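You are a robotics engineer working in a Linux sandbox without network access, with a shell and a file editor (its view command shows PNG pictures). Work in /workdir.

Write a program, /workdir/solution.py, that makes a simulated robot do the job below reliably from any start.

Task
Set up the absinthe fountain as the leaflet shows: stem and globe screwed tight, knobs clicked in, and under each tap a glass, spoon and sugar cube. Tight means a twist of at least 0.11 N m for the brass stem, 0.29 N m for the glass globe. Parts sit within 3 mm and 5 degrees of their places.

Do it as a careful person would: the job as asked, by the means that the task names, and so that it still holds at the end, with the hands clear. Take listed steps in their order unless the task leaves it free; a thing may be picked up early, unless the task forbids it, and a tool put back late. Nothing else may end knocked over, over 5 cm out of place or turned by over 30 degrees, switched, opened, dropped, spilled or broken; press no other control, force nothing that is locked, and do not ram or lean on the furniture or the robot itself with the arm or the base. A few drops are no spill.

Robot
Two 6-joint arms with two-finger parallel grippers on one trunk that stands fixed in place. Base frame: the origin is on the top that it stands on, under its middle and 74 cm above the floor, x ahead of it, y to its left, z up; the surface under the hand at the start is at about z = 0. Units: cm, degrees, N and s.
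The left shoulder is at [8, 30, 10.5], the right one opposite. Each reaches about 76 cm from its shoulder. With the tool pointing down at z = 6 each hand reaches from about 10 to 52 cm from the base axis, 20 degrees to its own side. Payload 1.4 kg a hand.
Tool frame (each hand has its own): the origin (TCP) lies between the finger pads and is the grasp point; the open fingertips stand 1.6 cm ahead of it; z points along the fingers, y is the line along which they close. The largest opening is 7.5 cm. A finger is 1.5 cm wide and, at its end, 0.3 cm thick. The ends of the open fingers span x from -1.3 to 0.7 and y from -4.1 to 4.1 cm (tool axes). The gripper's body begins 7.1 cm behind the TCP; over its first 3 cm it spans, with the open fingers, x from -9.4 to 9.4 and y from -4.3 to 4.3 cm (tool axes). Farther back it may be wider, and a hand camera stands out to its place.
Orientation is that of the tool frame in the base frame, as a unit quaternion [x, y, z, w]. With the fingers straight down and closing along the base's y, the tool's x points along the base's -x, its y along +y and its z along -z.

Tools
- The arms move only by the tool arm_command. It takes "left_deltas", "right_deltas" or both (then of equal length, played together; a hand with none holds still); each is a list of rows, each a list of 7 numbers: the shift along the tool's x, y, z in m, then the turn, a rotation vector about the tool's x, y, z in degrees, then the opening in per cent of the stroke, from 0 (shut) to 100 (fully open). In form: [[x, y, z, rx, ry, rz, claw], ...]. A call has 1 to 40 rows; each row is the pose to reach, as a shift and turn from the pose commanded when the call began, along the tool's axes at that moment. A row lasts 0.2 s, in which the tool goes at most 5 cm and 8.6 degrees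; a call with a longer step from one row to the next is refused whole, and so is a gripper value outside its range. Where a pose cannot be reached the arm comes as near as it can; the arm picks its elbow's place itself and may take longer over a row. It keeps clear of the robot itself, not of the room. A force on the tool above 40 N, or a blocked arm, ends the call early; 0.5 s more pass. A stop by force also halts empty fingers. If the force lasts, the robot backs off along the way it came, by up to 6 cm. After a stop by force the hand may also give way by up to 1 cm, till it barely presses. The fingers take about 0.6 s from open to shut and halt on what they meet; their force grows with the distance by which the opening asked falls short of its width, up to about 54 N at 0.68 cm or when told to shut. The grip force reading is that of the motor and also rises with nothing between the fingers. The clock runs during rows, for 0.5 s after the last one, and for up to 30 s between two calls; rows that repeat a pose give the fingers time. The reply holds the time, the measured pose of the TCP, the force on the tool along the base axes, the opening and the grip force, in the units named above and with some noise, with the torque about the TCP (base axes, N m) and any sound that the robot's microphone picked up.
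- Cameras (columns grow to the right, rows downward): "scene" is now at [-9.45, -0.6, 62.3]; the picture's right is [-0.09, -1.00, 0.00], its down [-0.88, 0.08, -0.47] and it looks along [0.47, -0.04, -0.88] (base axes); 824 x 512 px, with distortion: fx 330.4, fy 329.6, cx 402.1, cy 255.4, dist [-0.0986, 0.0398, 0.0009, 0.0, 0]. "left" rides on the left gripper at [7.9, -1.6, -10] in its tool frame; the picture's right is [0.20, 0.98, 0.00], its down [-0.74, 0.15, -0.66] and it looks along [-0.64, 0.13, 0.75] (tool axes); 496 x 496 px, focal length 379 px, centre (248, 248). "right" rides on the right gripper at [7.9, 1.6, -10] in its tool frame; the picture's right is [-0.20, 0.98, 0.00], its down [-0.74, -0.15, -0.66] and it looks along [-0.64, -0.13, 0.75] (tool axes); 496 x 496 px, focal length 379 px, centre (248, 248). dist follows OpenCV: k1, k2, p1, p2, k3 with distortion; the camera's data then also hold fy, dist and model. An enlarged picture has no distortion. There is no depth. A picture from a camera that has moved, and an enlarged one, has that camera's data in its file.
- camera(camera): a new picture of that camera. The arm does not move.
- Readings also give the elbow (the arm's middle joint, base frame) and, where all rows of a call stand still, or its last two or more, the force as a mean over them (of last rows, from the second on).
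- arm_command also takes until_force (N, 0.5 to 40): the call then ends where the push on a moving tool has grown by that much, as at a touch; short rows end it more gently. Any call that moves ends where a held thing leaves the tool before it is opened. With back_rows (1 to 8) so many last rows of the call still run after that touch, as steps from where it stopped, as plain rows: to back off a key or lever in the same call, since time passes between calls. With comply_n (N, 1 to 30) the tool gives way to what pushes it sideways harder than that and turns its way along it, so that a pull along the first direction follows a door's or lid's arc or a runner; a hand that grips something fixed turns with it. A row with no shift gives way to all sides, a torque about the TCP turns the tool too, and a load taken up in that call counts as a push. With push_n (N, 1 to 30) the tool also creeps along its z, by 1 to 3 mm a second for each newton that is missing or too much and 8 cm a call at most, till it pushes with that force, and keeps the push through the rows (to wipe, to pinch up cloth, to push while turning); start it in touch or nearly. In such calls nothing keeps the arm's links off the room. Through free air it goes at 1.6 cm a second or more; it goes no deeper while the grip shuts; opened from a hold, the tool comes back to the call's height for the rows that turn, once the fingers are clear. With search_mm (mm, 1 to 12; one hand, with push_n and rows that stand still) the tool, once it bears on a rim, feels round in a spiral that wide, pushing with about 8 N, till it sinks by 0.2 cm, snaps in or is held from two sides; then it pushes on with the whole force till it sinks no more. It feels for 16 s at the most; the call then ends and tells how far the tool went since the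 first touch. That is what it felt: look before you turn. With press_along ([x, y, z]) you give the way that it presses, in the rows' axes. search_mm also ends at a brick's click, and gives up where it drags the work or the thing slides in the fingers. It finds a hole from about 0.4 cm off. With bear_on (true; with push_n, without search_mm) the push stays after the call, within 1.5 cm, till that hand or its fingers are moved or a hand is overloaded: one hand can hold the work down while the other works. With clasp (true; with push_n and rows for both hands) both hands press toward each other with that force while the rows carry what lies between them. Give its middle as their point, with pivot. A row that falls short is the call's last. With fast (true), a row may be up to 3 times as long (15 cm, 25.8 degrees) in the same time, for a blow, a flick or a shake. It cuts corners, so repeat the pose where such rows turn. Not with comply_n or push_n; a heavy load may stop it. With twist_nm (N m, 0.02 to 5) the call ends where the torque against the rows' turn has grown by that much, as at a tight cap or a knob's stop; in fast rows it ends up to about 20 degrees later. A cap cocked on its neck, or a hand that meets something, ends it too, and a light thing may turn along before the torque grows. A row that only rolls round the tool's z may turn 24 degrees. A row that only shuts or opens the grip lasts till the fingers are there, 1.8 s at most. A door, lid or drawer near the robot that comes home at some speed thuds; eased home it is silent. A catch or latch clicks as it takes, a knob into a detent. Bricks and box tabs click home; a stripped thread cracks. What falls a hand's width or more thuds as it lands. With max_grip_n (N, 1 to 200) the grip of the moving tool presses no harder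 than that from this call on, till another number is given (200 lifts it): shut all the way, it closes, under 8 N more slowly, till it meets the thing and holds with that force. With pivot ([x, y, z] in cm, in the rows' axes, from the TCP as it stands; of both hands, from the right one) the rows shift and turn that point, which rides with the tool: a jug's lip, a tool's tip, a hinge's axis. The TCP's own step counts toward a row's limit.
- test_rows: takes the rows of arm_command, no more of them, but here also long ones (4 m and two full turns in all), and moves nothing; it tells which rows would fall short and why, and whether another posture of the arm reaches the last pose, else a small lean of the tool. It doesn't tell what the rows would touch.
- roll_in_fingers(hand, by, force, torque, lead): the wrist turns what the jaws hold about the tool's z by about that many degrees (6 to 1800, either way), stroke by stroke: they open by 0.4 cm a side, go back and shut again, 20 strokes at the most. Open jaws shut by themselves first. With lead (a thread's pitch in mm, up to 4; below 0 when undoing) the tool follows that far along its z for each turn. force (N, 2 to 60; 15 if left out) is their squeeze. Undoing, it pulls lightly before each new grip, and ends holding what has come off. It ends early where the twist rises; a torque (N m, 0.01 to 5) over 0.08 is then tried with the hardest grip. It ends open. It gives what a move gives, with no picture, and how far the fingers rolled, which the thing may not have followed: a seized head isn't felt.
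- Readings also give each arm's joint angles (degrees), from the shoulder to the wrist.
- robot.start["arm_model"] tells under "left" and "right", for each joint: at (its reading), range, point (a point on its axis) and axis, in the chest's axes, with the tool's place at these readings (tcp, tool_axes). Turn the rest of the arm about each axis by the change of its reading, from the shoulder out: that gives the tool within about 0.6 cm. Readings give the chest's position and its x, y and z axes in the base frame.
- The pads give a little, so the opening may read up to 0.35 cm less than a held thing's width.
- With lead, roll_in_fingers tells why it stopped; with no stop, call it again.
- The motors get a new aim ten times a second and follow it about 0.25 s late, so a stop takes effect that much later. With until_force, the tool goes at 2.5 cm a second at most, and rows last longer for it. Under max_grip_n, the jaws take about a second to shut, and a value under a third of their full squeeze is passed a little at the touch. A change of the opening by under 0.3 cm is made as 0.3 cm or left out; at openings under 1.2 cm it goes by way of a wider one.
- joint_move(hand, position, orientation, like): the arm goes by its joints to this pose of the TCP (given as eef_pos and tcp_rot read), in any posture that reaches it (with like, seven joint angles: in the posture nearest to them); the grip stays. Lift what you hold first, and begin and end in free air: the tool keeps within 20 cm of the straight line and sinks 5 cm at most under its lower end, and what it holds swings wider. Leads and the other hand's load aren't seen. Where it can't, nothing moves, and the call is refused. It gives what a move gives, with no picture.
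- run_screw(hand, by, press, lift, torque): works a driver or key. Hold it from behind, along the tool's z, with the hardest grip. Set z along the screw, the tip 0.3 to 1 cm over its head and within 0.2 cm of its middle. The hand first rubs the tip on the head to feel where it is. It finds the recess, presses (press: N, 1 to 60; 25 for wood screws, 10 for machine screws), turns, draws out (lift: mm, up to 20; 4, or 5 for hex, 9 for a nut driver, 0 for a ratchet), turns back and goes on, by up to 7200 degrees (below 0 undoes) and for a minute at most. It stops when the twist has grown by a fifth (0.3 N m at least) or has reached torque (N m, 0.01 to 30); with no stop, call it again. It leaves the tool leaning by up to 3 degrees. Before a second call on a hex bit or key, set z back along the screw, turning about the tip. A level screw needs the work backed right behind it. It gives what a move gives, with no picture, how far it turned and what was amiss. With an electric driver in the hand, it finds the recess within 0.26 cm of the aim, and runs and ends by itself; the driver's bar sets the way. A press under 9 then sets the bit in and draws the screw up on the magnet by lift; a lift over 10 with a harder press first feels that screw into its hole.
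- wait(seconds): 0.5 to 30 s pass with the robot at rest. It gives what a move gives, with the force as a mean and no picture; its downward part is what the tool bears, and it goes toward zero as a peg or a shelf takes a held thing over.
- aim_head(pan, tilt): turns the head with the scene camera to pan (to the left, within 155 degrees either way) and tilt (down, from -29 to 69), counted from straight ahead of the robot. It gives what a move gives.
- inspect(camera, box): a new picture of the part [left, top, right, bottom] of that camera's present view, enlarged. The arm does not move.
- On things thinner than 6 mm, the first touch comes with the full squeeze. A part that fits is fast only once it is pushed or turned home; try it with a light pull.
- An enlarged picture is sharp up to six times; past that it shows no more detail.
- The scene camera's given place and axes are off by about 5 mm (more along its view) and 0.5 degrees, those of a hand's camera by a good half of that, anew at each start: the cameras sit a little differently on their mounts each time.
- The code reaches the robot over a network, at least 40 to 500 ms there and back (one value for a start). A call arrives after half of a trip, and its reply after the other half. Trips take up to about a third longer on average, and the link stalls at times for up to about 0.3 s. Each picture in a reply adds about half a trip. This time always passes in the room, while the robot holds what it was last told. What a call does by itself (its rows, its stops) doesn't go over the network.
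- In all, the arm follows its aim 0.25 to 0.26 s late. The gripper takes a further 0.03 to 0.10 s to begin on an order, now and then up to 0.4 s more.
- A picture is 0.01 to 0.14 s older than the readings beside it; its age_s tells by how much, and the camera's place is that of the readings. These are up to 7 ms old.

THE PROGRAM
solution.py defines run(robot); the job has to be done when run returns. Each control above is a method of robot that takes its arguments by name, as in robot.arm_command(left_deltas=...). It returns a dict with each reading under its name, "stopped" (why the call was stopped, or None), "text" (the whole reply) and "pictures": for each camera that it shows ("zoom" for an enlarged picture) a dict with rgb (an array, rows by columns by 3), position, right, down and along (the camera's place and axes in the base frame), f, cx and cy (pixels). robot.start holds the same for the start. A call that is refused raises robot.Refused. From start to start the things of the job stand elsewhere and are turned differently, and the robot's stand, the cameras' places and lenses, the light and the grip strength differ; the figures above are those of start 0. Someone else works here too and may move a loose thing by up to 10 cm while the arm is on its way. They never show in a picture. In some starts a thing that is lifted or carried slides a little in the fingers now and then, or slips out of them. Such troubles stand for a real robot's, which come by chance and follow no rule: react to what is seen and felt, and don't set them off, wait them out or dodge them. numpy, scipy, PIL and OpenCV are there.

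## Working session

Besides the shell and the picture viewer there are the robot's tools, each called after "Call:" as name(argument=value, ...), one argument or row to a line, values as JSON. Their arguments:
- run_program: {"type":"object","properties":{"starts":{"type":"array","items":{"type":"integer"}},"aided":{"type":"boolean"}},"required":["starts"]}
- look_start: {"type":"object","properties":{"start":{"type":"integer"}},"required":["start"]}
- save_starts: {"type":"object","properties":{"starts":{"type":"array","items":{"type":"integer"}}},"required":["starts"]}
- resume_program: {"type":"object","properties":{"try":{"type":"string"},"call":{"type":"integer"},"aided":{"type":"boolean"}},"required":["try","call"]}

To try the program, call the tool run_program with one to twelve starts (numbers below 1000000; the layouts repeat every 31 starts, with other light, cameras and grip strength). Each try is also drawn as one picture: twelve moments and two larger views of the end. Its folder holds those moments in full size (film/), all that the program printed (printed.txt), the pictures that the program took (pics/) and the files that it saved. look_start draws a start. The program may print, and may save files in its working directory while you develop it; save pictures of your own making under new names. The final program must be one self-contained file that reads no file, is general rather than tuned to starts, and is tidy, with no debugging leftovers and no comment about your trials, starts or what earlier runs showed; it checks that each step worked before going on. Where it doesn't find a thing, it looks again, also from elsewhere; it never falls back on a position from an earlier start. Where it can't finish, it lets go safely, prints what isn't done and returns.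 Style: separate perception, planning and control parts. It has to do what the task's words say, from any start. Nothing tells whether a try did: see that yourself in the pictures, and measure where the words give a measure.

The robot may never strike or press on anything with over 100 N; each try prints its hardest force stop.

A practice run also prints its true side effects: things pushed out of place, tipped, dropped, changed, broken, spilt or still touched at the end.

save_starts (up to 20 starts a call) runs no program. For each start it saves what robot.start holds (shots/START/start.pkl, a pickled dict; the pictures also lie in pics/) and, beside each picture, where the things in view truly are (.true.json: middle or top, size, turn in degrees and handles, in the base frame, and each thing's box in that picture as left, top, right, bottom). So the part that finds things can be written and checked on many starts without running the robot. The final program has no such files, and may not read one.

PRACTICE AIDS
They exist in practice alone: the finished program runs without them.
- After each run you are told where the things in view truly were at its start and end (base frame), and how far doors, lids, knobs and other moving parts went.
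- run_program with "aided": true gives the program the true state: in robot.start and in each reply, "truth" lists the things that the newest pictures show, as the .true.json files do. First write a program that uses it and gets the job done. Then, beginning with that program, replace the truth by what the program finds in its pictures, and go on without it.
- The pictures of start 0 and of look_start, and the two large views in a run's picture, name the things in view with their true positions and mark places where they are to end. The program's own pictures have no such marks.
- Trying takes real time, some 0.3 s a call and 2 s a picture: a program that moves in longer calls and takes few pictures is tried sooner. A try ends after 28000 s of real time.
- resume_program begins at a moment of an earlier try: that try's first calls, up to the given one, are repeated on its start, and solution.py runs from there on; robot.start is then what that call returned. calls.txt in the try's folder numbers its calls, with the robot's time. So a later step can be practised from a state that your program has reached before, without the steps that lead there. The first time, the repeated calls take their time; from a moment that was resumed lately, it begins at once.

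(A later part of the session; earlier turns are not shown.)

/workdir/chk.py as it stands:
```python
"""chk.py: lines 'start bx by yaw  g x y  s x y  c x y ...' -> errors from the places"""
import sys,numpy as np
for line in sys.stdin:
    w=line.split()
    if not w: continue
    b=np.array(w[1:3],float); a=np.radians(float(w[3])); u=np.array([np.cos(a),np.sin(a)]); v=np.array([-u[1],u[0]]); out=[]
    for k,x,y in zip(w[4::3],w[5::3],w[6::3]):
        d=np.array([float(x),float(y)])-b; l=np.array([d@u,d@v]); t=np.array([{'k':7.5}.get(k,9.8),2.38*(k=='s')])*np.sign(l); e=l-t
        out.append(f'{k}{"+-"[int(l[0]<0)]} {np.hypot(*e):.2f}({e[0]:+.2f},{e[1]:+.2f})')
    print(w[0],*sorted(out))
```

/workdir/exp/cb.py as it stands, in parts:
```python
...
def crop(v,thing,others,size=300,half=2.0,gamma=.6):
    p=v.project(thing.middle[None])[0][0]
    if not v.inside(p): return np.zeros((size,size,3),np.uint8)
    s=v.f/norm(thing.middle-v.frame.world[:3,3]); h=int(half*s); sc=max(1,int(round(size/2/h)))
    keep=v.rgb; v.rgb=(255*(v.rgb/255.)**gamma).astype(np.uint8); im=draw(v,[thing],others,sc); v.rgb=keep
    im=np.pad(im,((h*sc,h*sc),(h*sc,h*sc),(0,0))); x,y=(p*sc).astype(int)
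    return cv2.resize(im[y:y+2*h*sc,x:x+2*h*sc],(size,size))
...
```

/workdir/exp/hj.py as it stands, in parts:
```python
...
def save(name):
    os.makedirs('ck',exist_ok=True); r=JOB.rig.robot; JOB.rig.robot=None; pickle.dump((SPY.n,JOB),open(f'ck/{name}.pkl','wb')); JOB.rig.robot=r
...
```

View /tmp/ends_a.png

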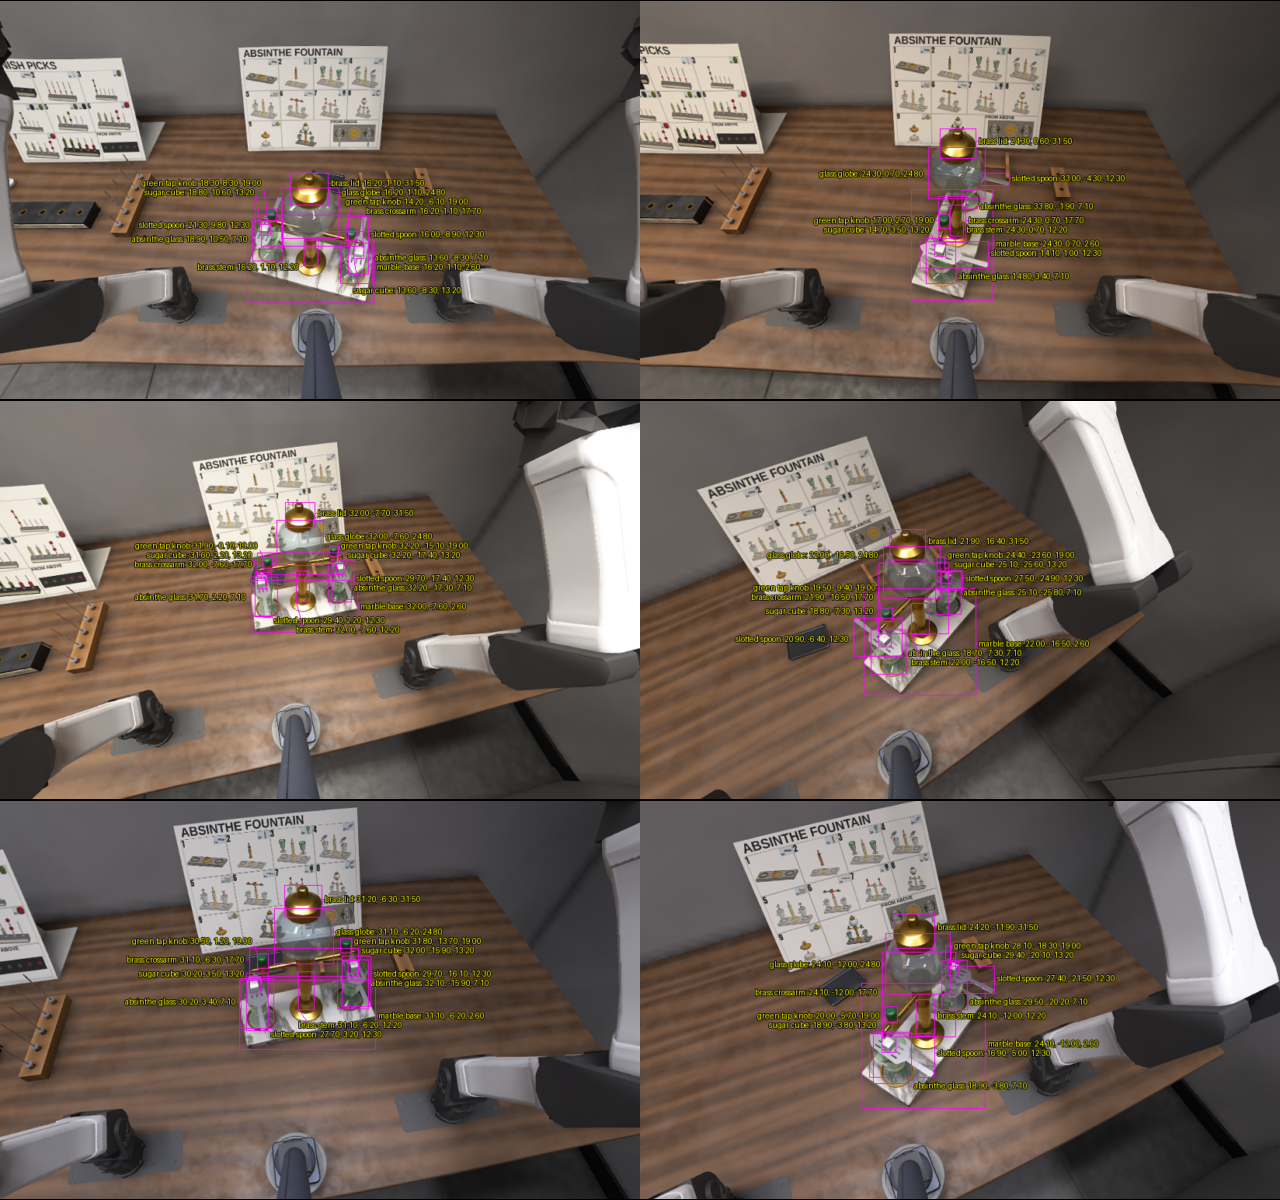

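View /tmp/ends_b.png

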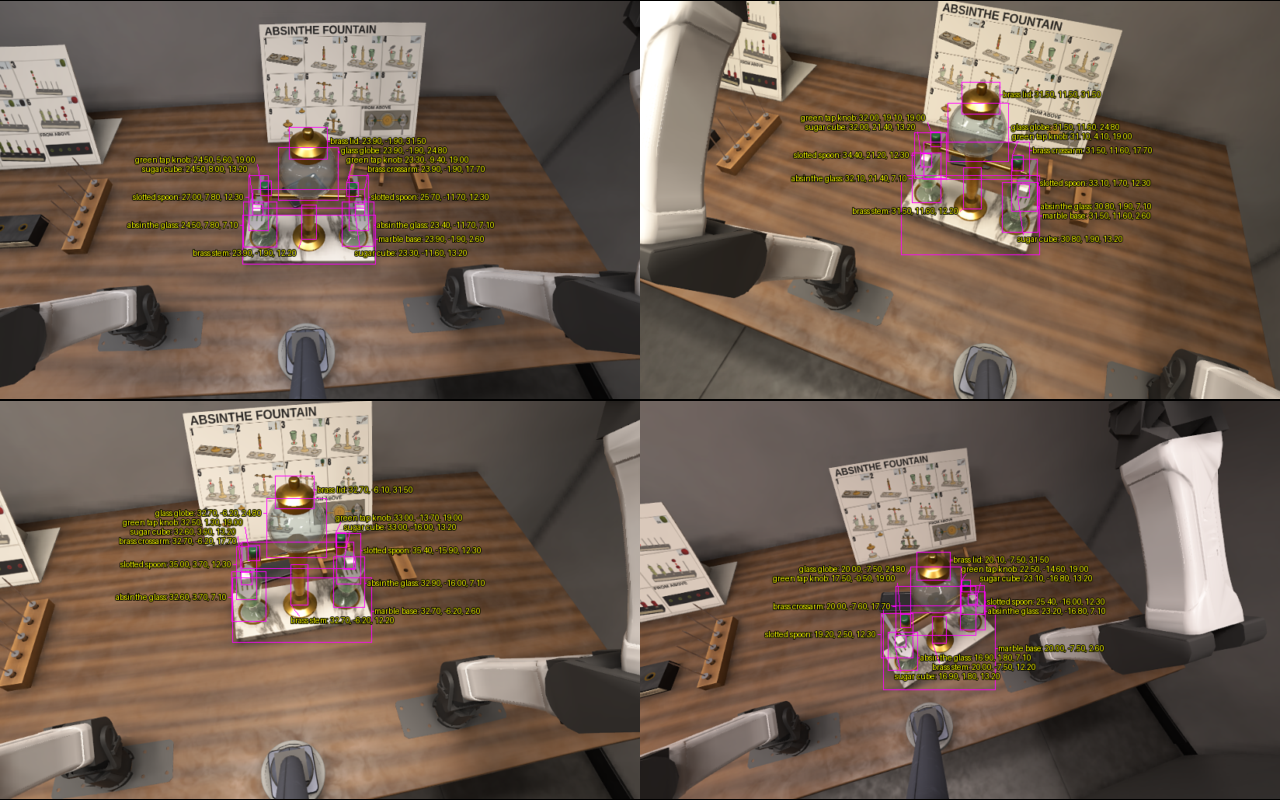

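Call:
run_program(
  starts=[191,192,193,194,195,196,198,199,200,201],
)

```text
start 191: the program ran to its end; ended at 1340 s after 734 calls; force stops 0; side effects: none; picture: runs/078_start191/film.png
truly, at the start (base frame, cm): marble base middle [31.8, 24.4, 2.6], turned -94.0 degrees; brass crossarm middle [44.6, -22.6, 1.5], turned -31.0 degrees; brass lid middle [32.8, 45.7, 1.9], turned -26.0 degrees; absinthe glass middle [18.0, 16.6, 5.0], turned -45.0 degrees; slotted spoon middle [42.9, 12.5, 1.7], turned 4.0 degrees; sugar cube middle [46.2, 31.0, 1.2], turned -103.0 degrees; absinthe glass middle [15.4, 42.8, 5.0], turned 73.0 degrees; slotted spoon middle [48.7, 12.9, 1.7], turned 4.0 degrees; sugar cube middle [45.6, 26.7, 1.2], turned -93.0 degrees; brass stem middle [14.2, 1.0, 1.5], turned 69.0 degrees; green tap knob middle [45.9, -11.7, 0.9], turned -22.0 degrees; green tap knob middle [28.0, 1.6, 0.9], turned -64.0 degrees; sugar dish middle [45.9, 28.8, 0.4], turned -98.0 degrees; spoon rest middle [45.7, 14.0, 0.8], turned -86.0 degrees; fountain leaflet middle [62.8, 18.3, 13.3], turned -89.0 degrees; small wooden block middle [40.5, -1.5, 1.0], turned 0.0 degrees
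truly, at the end (base frame, cm): marble base middle [31.8, 24.4, 2.6], turned -95.0 degrees; brass crossarm middle [31.8, 24.4, 17.7], turned 86.0 degrees; brass lid middle [31.8, 24.3, 31.5], turned -50.0 degrees; absinthe glass middle [31.1, 14.7, 7.1], turned -61.0 degrees; slotted spoon middle [33.4, 14.4, 12.3], turned 86.0 degrees; sugar cube middle [31.0, 14.6, 13.2], turned 175.0 degrees; absinthe glass middle [32.6, 34.1, 7.1], turned 67.0 degrees; slotted spoon middle [35.0, 34.0, 12.3], turned 86.0 degrees; sugar cube middle [32.5, 34.0, 13.2], turned -4.0 degrees; brass stem middle [31.8, 24.4, 12.2], turned -104.0 degrees; green tap knob middle [31.3, 16.9, 19.0], turned -105.0 degrees; green tap knob middle [32.4, 31.9, 19.0], turned 168.0 degrees; glass globe middle [31.8, 24.4, 24.8], turned -130.0 degrees
Setback: the cube is not quite in its place
The fountain is set up.

start 192: the program ran to its end; ended at 1663 s after 858 calls; force stops 0; side effects: none; picture: runs/078_start192/film.png
truly, at the start (base frame, cm): marble base middle [29.9, 18.0, 2.6], turned -94.0 degrees; brass crossarm middle [52.6, -12.8, 1.5], turned -164.0 degrees; brass lid middle [29.4, 61.1, 1.9], turned -78.0 degrees; absinthe glass middle [12.2, 17.8, 5.0], turned 169.0 degrees; slotted spoon middle [44.1, 10.3, 1.7], turned -7.0 degrees; sugar cube middle [43.4, 37.4, 1.2], turned -90.0 degrees; absinthe glass middle [23.5, 49.1, 5.0], turned -62.0 degrees; slotted spoon middle [49.8, 9.6, 1.7], turned -7.0 degrees; sugar cube middle [43.8, 33.1, 1.2], turned -80.0 degrees; brass stem middle [18.1, -5.4, 1.5], turned 19.0 degrees; green tap knob middle [30.6, -0.9, 0.9], turned -108.0 degrees; green tap knob middle [34.3, -8.1, 0.9], turned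 -40.0 degrees; sugar dish middle [43.6, 35.2, 0.4], turned -85.0 degrees; spoon rest middle [47.1, 11.3, 0.8], turned -97.0 degrees; fountain leaflet middle [63.6, 22.0, 13.3], turned -90.0 degrees; small wooden block middle [40.5, -1.5, 1.0], turned 0.0 degrees
truly, at the end (base frame, cm): marble base middle [29.8, 17.9, 2.6], turned -94.0 degrees; brass crossarm middle [29.8, 18.0, 17.7], turned -93.0 degrees; brass lid middle [29.8, 17.9, 31.5], turned -161.0 degrees; absinthe glass middle [29.3, 8.2, 7.1], turned 132.0 degrees; slotted spoon middle [32.7, 27.5, 12.3], turned 87.0 degrees; sugar cube middle [30.2, 27.7, 13.2], turned -94.0 degrees; absinthe glass middle [30.5, 27.7, 7.1], turned -126.0 degrees; slotted spoon middle [31.5, 8.0, 12.3], turned 86.0 degrees; sugar cube middle [29.2, 8.2, 13.2], turned 86.0 degrees; brass stem middle [29.8, 17.9, 12.2], turned -104.0 degrees; green tap knob middle [30.2, 25.5, 19.0], turned 132.0 degrees; green tap knob middle [29.4, 10.5, 19.0], turned -120.0 degrees; glass globe middle [29.8, 17.9, 24.8], turned -88.0 degrees
Setback: the spoon is not quite in its place
Setback: no way was found to bring the cube to its place
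Setback: no way was found to bring the cube to its place
The fountain is set up.

start 193: the program ran to its end; ended at 1537 s after 802 calls; force stops 0; side effects: none; picture: runs/078_start193/film.png
truly, at the start (base frame, cm): marble base middle [32.6, -18.8, 2.6], turned -90.0 degrees; brass crossarm middle [31.0, -55.5, 1.5], turned -168.0 degrees; brass lid middle [33.5, 19.5, 1.9], turned 158.0 degrees; absinthe glass middle [21.1, 0.3, 5.0], turned 22.0 degrees; slotted spoon middle [42.9, -26.9, 1.7], turned -11.0 degrees; sugar cube middle [44.8, -4.7, 1.2], turned -82.0 degrees; absinthe glass middle [20.6, 16.6, 5.0], turned -95.0 degrees; slotted spoon middle [48.6, -27.9, 1.7], turned -11.0 degrees; sugar cube middle [45.8, -8.9, 1.2], turned -72.0 degrees; green tap knob middle [14.7, -20.3, 0.9], turned -130.0 degrees; green tap knob middle [21.3, -30.0, 0.9], turned 19.0 degrees; glass globe middle [38.9, 8.5, 5.6], turned 178.0 degrees; spoon rest middle [46.0, -26.1, 0.8], turned -101.0 degrees; cocktail pick middle [37.5, 41.0, 6.9], turned 90.0 degrees; cocktail pick middle [41.5, 41.0, 6.9], turned 90.0 degrees; cocktail pick middle [33.5, 41.0, 6.9], turned 90.0 degrees
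truly, at the end (base frame, cm): marble base middle [32.5, -18.8, 2.6], turned -90.0 degrees; brass crossarm middle [32.5, -18.8, 17.7], turned -90.0 degrees; brass lid middle [32.6, -18.7, 31.5], turned 123.0 degrees; absinthe glass middle [32.6, -8.9, 7.1], turned 14.0 degrees; slotted spoon middle [30.1, -28.5, 12.3], turned -90.0 degrees; sugar cube middle [32.5, -28.5, 13.2], turned -179.0 degrees; absinthe glass middle [32.5, -28.4, 7.1], turned -158.0 degrees; slotted spoon middle [30.1, -8.9, 12.3], turned -90.0 degrees; sugar cube middle [32.6, -8.9, 13.2], turned -90.0 degrees; brass stem middle [32.5, -18.8, 12.2], turned -153.0 degrees; green tap knob middle [32.6, -11.3, 19.0], turned 92.0 degrees; green tap knob middle [32.5, -26.3, 19.0], turned -131.0 degrees; glass globe middle [32.5, -18.8, 24.8], turned 118.0 degrees
The fountain is set up.

start 194: the program ran to its end; ended at 2069 s after 1050 calls; force stops 0; side effects: none; picture: runs/078_start194/film.png
truly, at the start (base frame, cm): marble base middle [32.7, 11.1, 2.6], turned -89.0 degrees; brass crossarm middle [42.3, -26.2, 1.5], turned 78.0 degrees; brass lid middle [28.5, 56.0, 1.9], turned -22.0 degrees; absinthe glass middle [19.7, 12.6, 5.0], turned -107.0 degrees; slotted spoon middle [43.1, 1.6, 1.7], turned 0.0 degrees; sugar cube middle [47.2, 22.1, 1.2], turned -88.0 degrees; absinthe glass middle [19.5, 44.7, 5.0], turned -75.0 degrees; slotted spoon middle [48.9, 1.6, 1.7], turned 0.0 degrees; sugar cube middle [47.7, 17.7, 1.2], turned -78.0 degrees; brass stem middle [15.6, -2.5, 1.5], turned 60.0 degrees; green tap knob middle [23.8, -12.0, 0.9], turned -147.0 degrees; green tap knob middle [42.3, 11.5, 0.9], turned -156.0 degrees; glass globe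 middle [34.5, 39.5, 5.6], turned -32.0 degrees; sugar dish middle [47.5, 19.9, 0.4], turned -83.0 degrees; small wooden block middle [40.5, -11.5, 1.0], turned 0.0 degrees; spoon rest middle [46.0, 2.9, 0.8], turned -90.0 degrees
truly, at the end (base frame, cm): marble base middle [32.6, 11.1, 2.6], turned -88.0 degrees; brass crossarm middle [32.6, 11.1, 17.7], turned 92.0 degrees; brass lid middle [32.6, 11.0, 31.5], turned -111.0 degrees; absinthe glass middle [33.0, 1.3, 7.1], turned -106.0 degrees; slotted spoon middle [30.0, 20.8, 12.3], turned -88.0 degrees; sugar cube middle [32.9, 1.4, 13.2], turned -87.0 degrees; absinthe glass middle [32.3, 20.8, 7.1], turned -84.0 degrees; slotted spoon middle [30.6, 1.2, 12.3], turned -88.0 degrees; sugar cube middle [32.3, 20.9, 13.2], turned 2.0 degrees; brass stem middle [32.6, 11.1, 12.2], turned -117.0 degrees; green tap knob middle [32.4, 18.6, 19.0], turned -97.0 degrees; green tap knob middle [32.8, 3.6, 19.0], turned 156.0 degrees; glass globe middle [32.6, 11.1, 24.8], turned -128.0 degrees
Setback: the spoon is not where it was
Setback: the spoon is not quite in its place
Setback: the cube is not quite in its place
Setback: the cube is not quite in its place
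Setback: the spoon is not quite in its place
The fountain is set up.

start 195: the program ran to its end; ended at 1747 s after 815 calls; force stops 0; side effects: none; picture: runs/078_start195/film.png
truly, at the start (base frame, cm): marble base middle [15.4, 2.3, 2.6], turned -88.0 degrees; brass crossarm middle [44.8, -38.4, 1.5], turned 88.0 degrees; brass lid middle [40.4, 37.1, 1.9], turned -64.0 degrees; absinthe glass middle [27.6, -0.1, 5.0], turned -155.0 degrees; slotted spoon middle [41.4, -9.5, 1.7], turned 22.0 degrees; sugar cube middle [47.6, 15.5, 1.2], turned -97.0 degrees; absinthe glass middle [15.0, 22.0, 5.0], turned 74.0 degrees; slotted spoon middle [46.8, -7.4, 1.7], turned 22.0 degrees; sugar cube middle [47.5, 11.1, 1.2], turned -87.0 degrees; brass stem middle [28.7, -11.3, 1.5], turned -136.0 degrees; green tap knob middle [29.4, -31.8, 0.9], turned -61.0 degrees; green tap knob middle [22.1, -25.3, 0.9], turned -95.0 degrees; glass globe middle [32.6, 12.7, 5.6], turned -29.0 degrees; small wooden block middle [40.5, -21.5, 1.0], turned 0.0 degrees; spoon rest middle [43.6, -7.2, 0.8], turned -68.0 degrees; sugar dish middle [47.6, 13.3, 0.4], turned -92.0 degrees
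truly, at the end (base frame, cm): marble base middle [15.4, 2.2, 2.6], turned -88.0 degrees; brass crossarm middle [15.4, 2.2, 17.7], turned -88.0 degrees; brass lid middle [15.4, 2.2, 31.5], turned -146.0 degrees; absinthe glass middle [15.0, 12.0, 7.1], turned -163.0 degrees; slotted spoon middle [17.6, 12.1, 12.3], turned 91.0 degrees; sugar cube middle [15.7, -7.6, 13.2], turned -89.0 degrees; absinthe glass middle [15.8, -7.6, 7.1], turned 55.0 degrees; slotted spoon middle [18.2, -7.5, 12.3], turned 92.0 degrees; sugar cube middle [15.0, 12.0, 13.2], turned 2.0 degrees; brass stem middle [15.4, 2.2, 12.2], turned -133.0 degrees; green tap knob middle [15.2, 9.7, 19.0], turned -68.0 degrees; green tap knob middle [15.7, -5.3, 19.0], turned -82.0 degrees; glass globe middle [15.4, 2.2, 24.8], turned -76.0 degrees
Setback: the cube is not quite in its place
The fountain is set up.

start 196: the program ran to its end; ended at 1401 s after 759 calls; force stops 0; side effects: none; picture: runs/078_start196/film.png
truly, at the start (base frame, cm): marble base middle [32.1, 2.1, 2.6], turned -85.0 degrees; brass crossarm middle [47.0, -32.7, 1.5], turned 170.0 degrees; brass lid middle [43.5, 20.7, 1.9], turned 91.0 degrees; absinthe glass middle [24.0, 23.9, 5.0], turned 120.0 degrees; slotted spoon middle [43.3, -10.0, 1.7], turned -1.0 degrees; sugar cube middle [47.6, 10.6, 1.2], turned -93.0 degrees; absinthe glass middle [10.1, 7.9, 5.0], turned -110.0 degrees; slotted spoon middle [49.1, -10.1, 1.7], turned -1.0 degrees; sugar cube middle [47.7, 6.2, 1.2], turned -83.0 degrees; brass stem middle [15.1, -12.8, 1.5], turned -98.0 degrees; green tap knob middle [29.6, -29.3, 0.9], turned 84.0 degrees; green tap knob middle [25.3, -17.6, 0.9], turned 167.0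 degrees; glass globe middle [25.1, 36.0, 5.6], turned 16.0 degrees; small wooden block middle [40.5, -21.5, 1.0], turned 0.0 degrees; spoon rest middle [46.2, -8.7, 0.8], turned -91.0 degrees; sugar dish middle [47.6, 8.4, 0.4], turned -88.0 degrees
truly, at the end (base frame, cm): marble base middle [32.1, 2.1, 2.6], turned -85.0 degrees; brass crossarm middle [32.1, 2.1, 17.7], turned -84.0 degrees; brass lid middle [32.1, 2.1, 31.5], turned 64.0 degrees; absinthe glass middle [31.3, 11.9, 7.1], turned 73.0 degrees; slotted spoon middle [28.9, 11.7, 12.3], turned -85.0 degrees; sugar cube middle [31.4, 11.9, 13.2], turned -85.0 degrees; absinthe glass middle [32.9, -7.5, 7.1], turned 156.0 degrees; slotted spoon middle [30.7, -7.7, 12.3], turned -85.0 degrees; sugar cube middle [33.2, -7.6, 13.2], turned -85.0 degrees; brass stem middle [32.1, 2.1, 12.2], turned -150.0 degrees; green tap knob middle [32.9, -5.3, 19.0], turned -145.0 degrees; green tap knob middle [31.3, 9.6, 19.0], turned -171.0 degrees; glass globe middle [32.1, 2.1, 24.8], turned -39.0 degrees
The fountain is set up.

start 198: the program ran to its end; ended at 1590 s after 877 calls; force stops 0; side effects: none; picture: runs/078_start198/film.png
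truly, at the start (base frame, cm): marble base middle [22.7, -4.4, 2.6], turned 177.0 degrees; brass crossarm middle [31.5, -44.8, 1.5], turned -156.0 degrees; brass lid middle [37.5, 10.1, 1.9], turned 93.0 degrees; absinthe glass middle [47.6, 22.2, 5.0], turned -94.0 degrees; slotted spoon middle [42.6, -18.8, 1.7], turned -10.0 degrees; sugar cube middle [43.4, 1.6, 1.2], turned -102.0 degrees; absinthe glass middle [22.2, 15.1, 5.0], turned -151.0 degrees; slotted spoon middle [48.3, -19.8, 1.7], turned -10.0 degrees; sugar cube middle [42.9, -2.8, 1.2], turned -92.0 degrees; brass stem middle [20.1, -17.3, 1.5], turned 143.0 degrees; green tap knob middle [32.1, -24.1, 0.9], turned -112.0 degrees; green tap knob middle [32.1, -17.9, 0.9], turned -13.0 degrees; glass globe middle [24.6, 27.8, 5.6], turned 10.0 degrees; small wooden block middle [40.5, -31.5, 1.0], turned 0.0 degrees; spoon rest middle [45.7, -18.0, 0.8], turned -100.0 degrees; pick block middle [33.5, 51.0, 1.3], turned 0.0 degrees
truly, at the end (base frame, cm): marble base middle [22.8, -4.6, 2.6], turned 178.0 degrees; brass crossarm middle [22.9, -4.6, 17.7], turned -3.0 degrees; brass lid middle [22.9, -4.7, 31.5], turned 58.0 degrees; absinthe glass middle [32.7, -4.9, 7.1], turned -120.0 degrees; slotted spoon middle [32.6, -7.4, 12.3], turned -2.0 degrees; sugar cube middle [12.9, -4.3, 13.2], turned -92.0 degrees; absinthe glass middle [12.9, -4.2, 7.1], turned -140.0 degrees; slotted spoon middle [12.8, -6.7, 12.3], turned -3.0 degrees; sugar cube middle [32.6, -5.1, 13.2], turned -92.0 degrees; brass stem middle [22.8, -4.6, 12.2], turned -125.0 degrees; green tap knob middle [15.4, -4.3, 19.0], turned -40.0 degrees; green tap knob middle [30.4, -4.9, 19.0], turned -129.0 degrees;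 glass globe middle [22.8, -4.6, 24.8], turned -35.0 degrees
Setback: the cube is not quite in its place
Setback: the knob is not where it was
The fountain is set up.

start 199: the program ran to its end; ended at 2221 s after 1045 calls; force stops 0; side effects: none; picture: runs/078_start199/film.png
truly, at the start (base frame, cm): marble base middle [18.7, 21.2, 2.6], turned -92.0 degrees; brass crossarm middle [40.4, -21.2, 1.5], turned 78.0 degrees; brass lid middle [55.6, 51.7, 1.9], turned -41.0 degrees; absinthe glass middle [34.5, 41.1, 5.0], turned 32.0 degrees; slotted spoon middle [42.1, 12.9, 1.7], turned -2.0 degrees; sugar cube middle [38.7, 29.5, 1.2], turned -79.0 degrees; absinthe glass middle [18.8, 46.7, 5.0], turned 114.0 degrees; slotted spoon middle [47.9, 12.7, 1.7], turned -2.0 degrees; sugar cube middle [39.9, 25.2, 1.2], turned -69.0 degrees; brass stem middle [29.9, -2.7, 1.5], turned 102.0 degrees; green tap knob middle [11.7, 3.5, 0.9], turned -78.0 degrees; green tap knob middle [30.3, 27.7, 0.9], turned 154.0 degrees; glass globe middle [24.8, 59.6, 5.6], turned -114.0 degrees; sugar dish middle [39.3, 27.4, 0.4], turned -74.0 degrees; spoon rest middle [45.1, 14.1, 0.8], turned -92.0 degrees; fountain leaflet middle [63.8, 24.1, 13.3], turned -92.0 degrees
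truly, at the end (base frame, cm): marble base middle [18.6, 21.1, 2.6], turned -92.0 degrees; brass crossarm middle [18.7, 21.1, 17.7], turned 88.0 degrees; brass lid middle [18.7, 21.1, 31.5], turned -41.0 degrees; absinthe glass middle [18.2, 11.3, 7.1], turned -37.0 degrees; slotted spoon middle [21.3, 30.8, 12.3], turned 89.0 degrees; sugar cube middle [18.3, 11.3, 13.2], turned 178.0 degrees; absinthe glass middle [19.0, 30.9, 7.1], turned 93.0 degrees; slotted spoon middle [20.7, 11.2, 12.3], turned 89.0 degrees; sugar cube middle [18.8, 30.7, 13.2], turned -2.0 degrees; brass stem middle [18.6, 21.1, 12.2], turned -90.0 degrees; green tap knob middle [18.9, 28.6, 19.0], turned -75.0 degrees; green tap knob middle [18.4, 13.6, 19.0], turned -96.0 degrees; glass globe middle [18.6, 21.1, 24.8], turned 165.0 degrees
Setback: no way was found to bring the cube to its place
Setback: no way was found to bring the cube to its place
The fountain is set up.

start 200: the program ran to its end; ended at 1875 s after 987 calls; force stops 1, the hardest at 40 N; side effects: none; picture: runs/078_start200/film.png
truly, at the start (base frame, cm): marble base middle [33.5, 4.1, 2.6], turned -91.0 degrees; brass crossarm middle [34.0, -27.8, 1.5], turned 174.0 degrees; brass lid middle [14.8, 14.4, 1.9], turned -39.0 degrees; absinthe glass middle [30.0, 24.5, 5.0], turned 116.0 degrees; slotted spoon middle [44.2, -6.2, 1.7], turned 3.0 degrees; sugar cube middle [47.9, 14.8, 1.2], turned -94.0 degrees; slotted spoon middle [50.0, -5.9, 1.7], turned 3.0 degrees; sugar cube middle [48.0, 10.4, 1.2], turned -84.0 degrees; brass stem middle [14.2, 0.2, 1.5], turned -109.0 degrees; green tap knob middle [53.9, -23.2, 0.9], turned 47.0 degrees; glass globe middle [40.6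, 26.7, 5.6], turned 85.0 degrees; small wooden block middle [40.5, -21.5, 1.0], turned 0.0 degrees; sugar dish middle [48.0, 12.6, 0.4], turned -89.0 degrees; spoon rest middle [47.0, -4.7, 0.8], turned -87.0 degrees; cocktail pick middle [33.5, 61.0, 6.9], turned 90.0 degrees; pick block middle [33.5, 61.0, 1.3], turned 0.0 degrees
truly, at the end (base frame, cm): marble base middle [33.5, 4.1, 2.6], turned -91.0 degrees; brass crossarm middle [33.5, 4.1, 17.7], turned -91.0 degrees; brass lid middle [33.5, 4.1, 31.5], turned -76.0 degrees; absinthe glass middle [33.7, 13.9, 7.1], turned 109.0 degrees; slotted spoon middle [31.1, 13.9, 12.3], turned -91.0 degrees; sugar cube middle [33.3, -5.7, 13.2], turned -91.0 degrees; absinthe glass middle [33.3, -5.8, 7.1], turned 96.0 degrees; slotted spoon middle [30.8, -5.7, 12.3], turned -90.0 degrees; sugar cube middle [33.6, 13.9, 13.2], turned -91.0 degrees; brass stem middle [33.5, 4.1, 12.2], turned 130.0 degrees; green tap knob middle [33.5, -3.4, 19.0], turned -127.0 degrees; green tap knob middle [33.6, 11.6, 19.0], turned -102.0 degrees; glass globe middle [33.5, 4.1, 24.8], turned 10.0 degrees
Setback: the spoon is not quite in its place
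Setback: the spoon is not quite in its place
Setback: the spoon is not quite in its place
Setback: the spoon is not quite in its place
Setback: the right arm met something
The fountain is set up.

start 201: the program ran to its end; ended at 1383 s after 761 calls; force stops 0; side effects: none; picture: runs/078_start201/film.png
truly, at the start (base frame, cm): marble base middle [31.8, -10.1, 2.6], turned -90.0 degrees; brass crossarm middle [19.0, -47.5, 1.5], turned 125.0 degrees; brass lid middle [19.5, 24.0, 1.9], turned -152.0 degrees; absinthe glass middle [33.9, 38.5, 5.0], turned -70.0 degrees; slotted spoon middle [42.4, -15.7, 1.7], turned 7.0 degrees; sugar cube middle [46.0, 6.9, 1.2], turned -95.0 degrees; absinthe glass middle [12.3, 0.7, 5.0], turned -62.0 degrees; slotted spoon middle [48.1, -14.9, 1.7], turned 7.0 degrees; sugar cube middle [46.0, 2.5, 1.2], turned -85.0 degrees; brass stem middle [17.6, -15.2, 1.5], turned 59.0 degrees; green tap knob middle [38.5, -44.9, 0.9], turned -1.0 degrees; green tap knob middle [23.5, -30.5, 0.9], turned -157.0 degrees; glass globe middle [36.0, 19.4, 5.6], turned -164.0 degrees; small wooden block middle [40.5, -31.5, 1.0], turned 0.0 degrees; spoon rest middle [45.1, -14.0, 0.8], turned -83.0 degrees; pick block middle [33.5, 51.0, 1.3], turned 0.0 degrees
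truly, at the end (base frame, cm): marble base middle [31.8, -10.1, 2.6], turned -90.0 degrees; brass crossarm middle [31.8, -10.1, 17.7], turned -91.0 degrees; brass lid middle [31.8, -10.1, 31.5], turned 174.0 degrees; absinthe glass middle [31.9, -0.2, 7.1], turned -159.0 degrees; slotted spoon middle [29.4, -0.3, 12.3], turned -90.0 degrees; sugar cube middle [31.8, -0.3, 13.2], turned -90.0 degrees; absinthe glass middle [31.7, -19.8, 7.1], turned -144.0 degrees; slotted spoon middle [29.4, -19.9, 12.3], turned -90.0 degrees; sugar cube middle [31.8, -19.9, 13.2], turned 180.0 degrees; brass stem middle [31.8, -10.1, 12.2], turned -139.0 degrees; green tap knob middle [32.0, -2.6, 19.0], turned -150.0 degrees; green tap knob middle [31.6, -17.6, 19.0], turned -119.0 degrees; glass globe middle [31.8, -10.1, 24.8], turned 156.0 degrees
Setback: the glass is not where it was
The fountain is set up.
```

```bash
cd /workdir && python chk.py <<'EOF'
191 31.8 24.4 -95 g 31.1 14.7 s 33.4 14.4 c 31.0 14.6 g 32.6 34.1 s 35.0 34.0 c 32.5 34.0 k 31.3 16.9 k 32.4 31.9
192 29.8 17.9 -94 g 29.3 8.2 s 32.7 27.5 c 30.2 27.7 g 30.5 27.7 s 31.5 8.0 c 29.2 8.2 k 30.2 25.5 k 29.4 10.5
193 32.5 -18.8 -90 g 32.6 -8.9 s 30.1 -28.5 c 32.5 -28.5 g 32.5 -28.4 s 30.1 -8.9 c 32.6 -8.9 k 32.6 -11.3 k 32.5 -26.3
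194 32.6 11.1 -88 g 33.0 1.3 s 30.0 20.8 c 32.9 1.4 g 32.3 20.8 s 30.6 1.2 c 32.3 20.9 k 32.4 18.6 k 32.8 3.6
195 15.4 2.2 -88 g 15.0 12.0 s 17.6 12.1 c 15.7 -7.6 g 15.8 -7.6 s 18.2 -7.5 c 15.0 12.0 k 15.2 9.7 k 15.7 -5.3
196 32.1 2.1 -85 g 31.3 11.9 s 28.9 11.7 c 31.4 11.9 g 32.9 -7.5 s 30.7 -7.7 c 33.2 -7.6 k 32.9 -5.3 k 31.3 9.6
198 22.8 -4.6 178 g 32.7 -4.9 s 32.6 -7.4 c 12.9 -4.3 g 12.9 -4.2 s 12.8 -6.7 c 32.6 -5.1 k 15.4 -4.3 k 30.4 -4.9
199 18.6 21.1 -92 g 18.2 11.3 s 21.3 30.8 c 18.3 11.3 g 19.0 30.9 s 20.7 11.2 c 18.8 30.7 k 18.9 28.6 k 18.4 13.6
200 33.5 4.1 -91 g 33.7 13.9 s 31.1 13.9 c 33.3 -5.7 g 33.3 -5.8 s 30.8 -5.7 c 33.6 13.9 k 33.5 -3.4 k 33.6 11.6
201 31.8 -10.1 -90 g 31.9 -0.2 s 29.4 -0.3 c 31.8 -0.3 g 31.7 -19.8 s 29.4 -19.9 c 31.8 -19.9 k 32.0 -2.6 k 31.6 -17.6
EOF
python - <<'EOF'
from PIL import Image
for name,ss in (('a',(191,192,193,194,195,196)),('b',(198,199,200,201))):
    ims=[Image.open(f'runs/078_start{s}/film.png').crop((0,600,640,1000)) for s in ss]
    out=Image.new('RGB',(1280,400*len(ss)//2))
    for i,im in enumerate(ims): out.paste(im,(640*(i%2),400*(i//2)))
    out.save(f'/tmp/ends_{name}.png')
EOF
grep -v -E "arm_command$|camera$|inspect$|aim_head$" runs/078_start200/calls.txt | head; ls runs/078_start200/pics | wc -l; ls runs/078_start200/pics | head; cat runs/078_start200/printed.txt
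```

```text
191 c+ 0.07(+0.03,+0.06) c- 0.22(+0.18,-0.14) g+ 0.17(-0.08,+0.15) g- 0.08(+0.07,-0.05) k+ 0.16(+0.02,+0.16) k- 0.06(-0.02,-0.06) s+ 0.09(+0.02,+0.09) s- 0.05(-0.04,-0.03)
192 c+ 0.11(-0.08,+0.08) c- 0.28(-0.00,-0.28) g+ 0.20(-0.09,+0.18) g- 0.03(-0.02,+0.01) k+ 0.15(-0.09,+0.12) k- 0.17(-0.11,-0.13) s+ 0.04(-0.04,+0.01) s- 0.16(+0.02,-0.16)
193 c+ 0.10(-0.10,-0.00) c- 0.14(-0.10,+0.10) g+ 0.20(-0.20,-0.00) g- 0.14(-0.10,+0.10) k+ 0.00(+0.00,-0.00) k- 0.10(+0.00,+0.10) s+ 0.10(-0.10,-0.02) s- 0.10(-0.10,-0.02)
194 c+ 0.10(-0.10,-0.04) c- 0.04(-0.00,+0.04) g+ 0.06(+0.01,+0.06) g- 0.10(+0.10,+0.04) k+ 0.06(+0.00,-0.06) k- 0.06(-0.00,+0.06) s+ 0.04(+0.02,+0.04) s- 0.12(+0.02,+0.12)
195 c+ 0.04(+0.00,-0.04) c- 0.06(-0.01,-0.06) g+ 0.06(+0.01,+0.06) g- 0.06(-0.01,-0.06) k+ 0.04(+0.01,+0.04) k- 0.06(-0.00,+0.06) s+ 0.08(-0.01,+0.08) s- 0.17(-0.02,+0.16)
196 c+ 0.25(-0.04,+0.25) c- 0.16(-0.02,+0.16) g+ 0.17(-0.17,-0.04) g- 0.07(-0.03,+0.06) k+ 0.16(-0.06,+0.15) k- 0.15(-0.04,-0.14) s+ 0.21(-0.16,+0.13) s- 0.05(-0.04,+0.03)
198 c+ 0.11(+0.10,+0.05) c- 0.16(-0.01,+0.16) g+ 0.12(+0.11,-0.05) g- 0.11(-0.10,-0.05) k+ 0.10(-0.09,-0.04) k- 0.11(-0.11,+0.03) s+ 0.14(+0.12,+0.07) s- 0.12(-0.09,+0.08)
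199 c+ 0.04(+0.00,+0.04) c- 0.24(+0.20,-0.14) g+ 0.06(+0.01,-0.06) g- 0.06(-0.01,+0.06) k+ 0.06(+0.00,+0.06) k- 0.04(-0.01,+0.04) s+ 0.07(+0.02,+0.06) s- 0.02(+0.01,-0.02)
200 c+ 0.03(+0.00,-0.03) c- 0.07(-0.00,-0.07) g+ 0.11(+0.10,-0.03) g- 0.03(-0.00,+0.03) k+ 0.13(-0.00,+0.13) k- 0.03(-0.00,-0.03) s+ 0.16(+0.05,-0.15) s- 0.20(+0.04,-0.19)
201 c+ 0.00(-0.00,-0.00) c- 0.00(+0.00,+0.00) g+ 0.14(-0.10,-0.10) g- 0.14(-0.10,+0.10) k+ 0.20(+0.00,-0.20) k- 0.20(+0.00,+0.20) s+ 0.02(-0.00,-0.02) s- 0.02(+0.00,-0.02)
704
000_left.json
000_left.png
000_right.json
000_right.png
000_scene.json
000_scene.png
008_scene.json
008_scene.png
009_zoom.json
009_zoom.png
Setback: the spoon is not quite in its place
Setback: the spoon is not quite in its place
Setback: the spoon is not quite in its place
Setback: the spoon is not quite in its place
Setback: the right arm met something
The fountain is set up.
```

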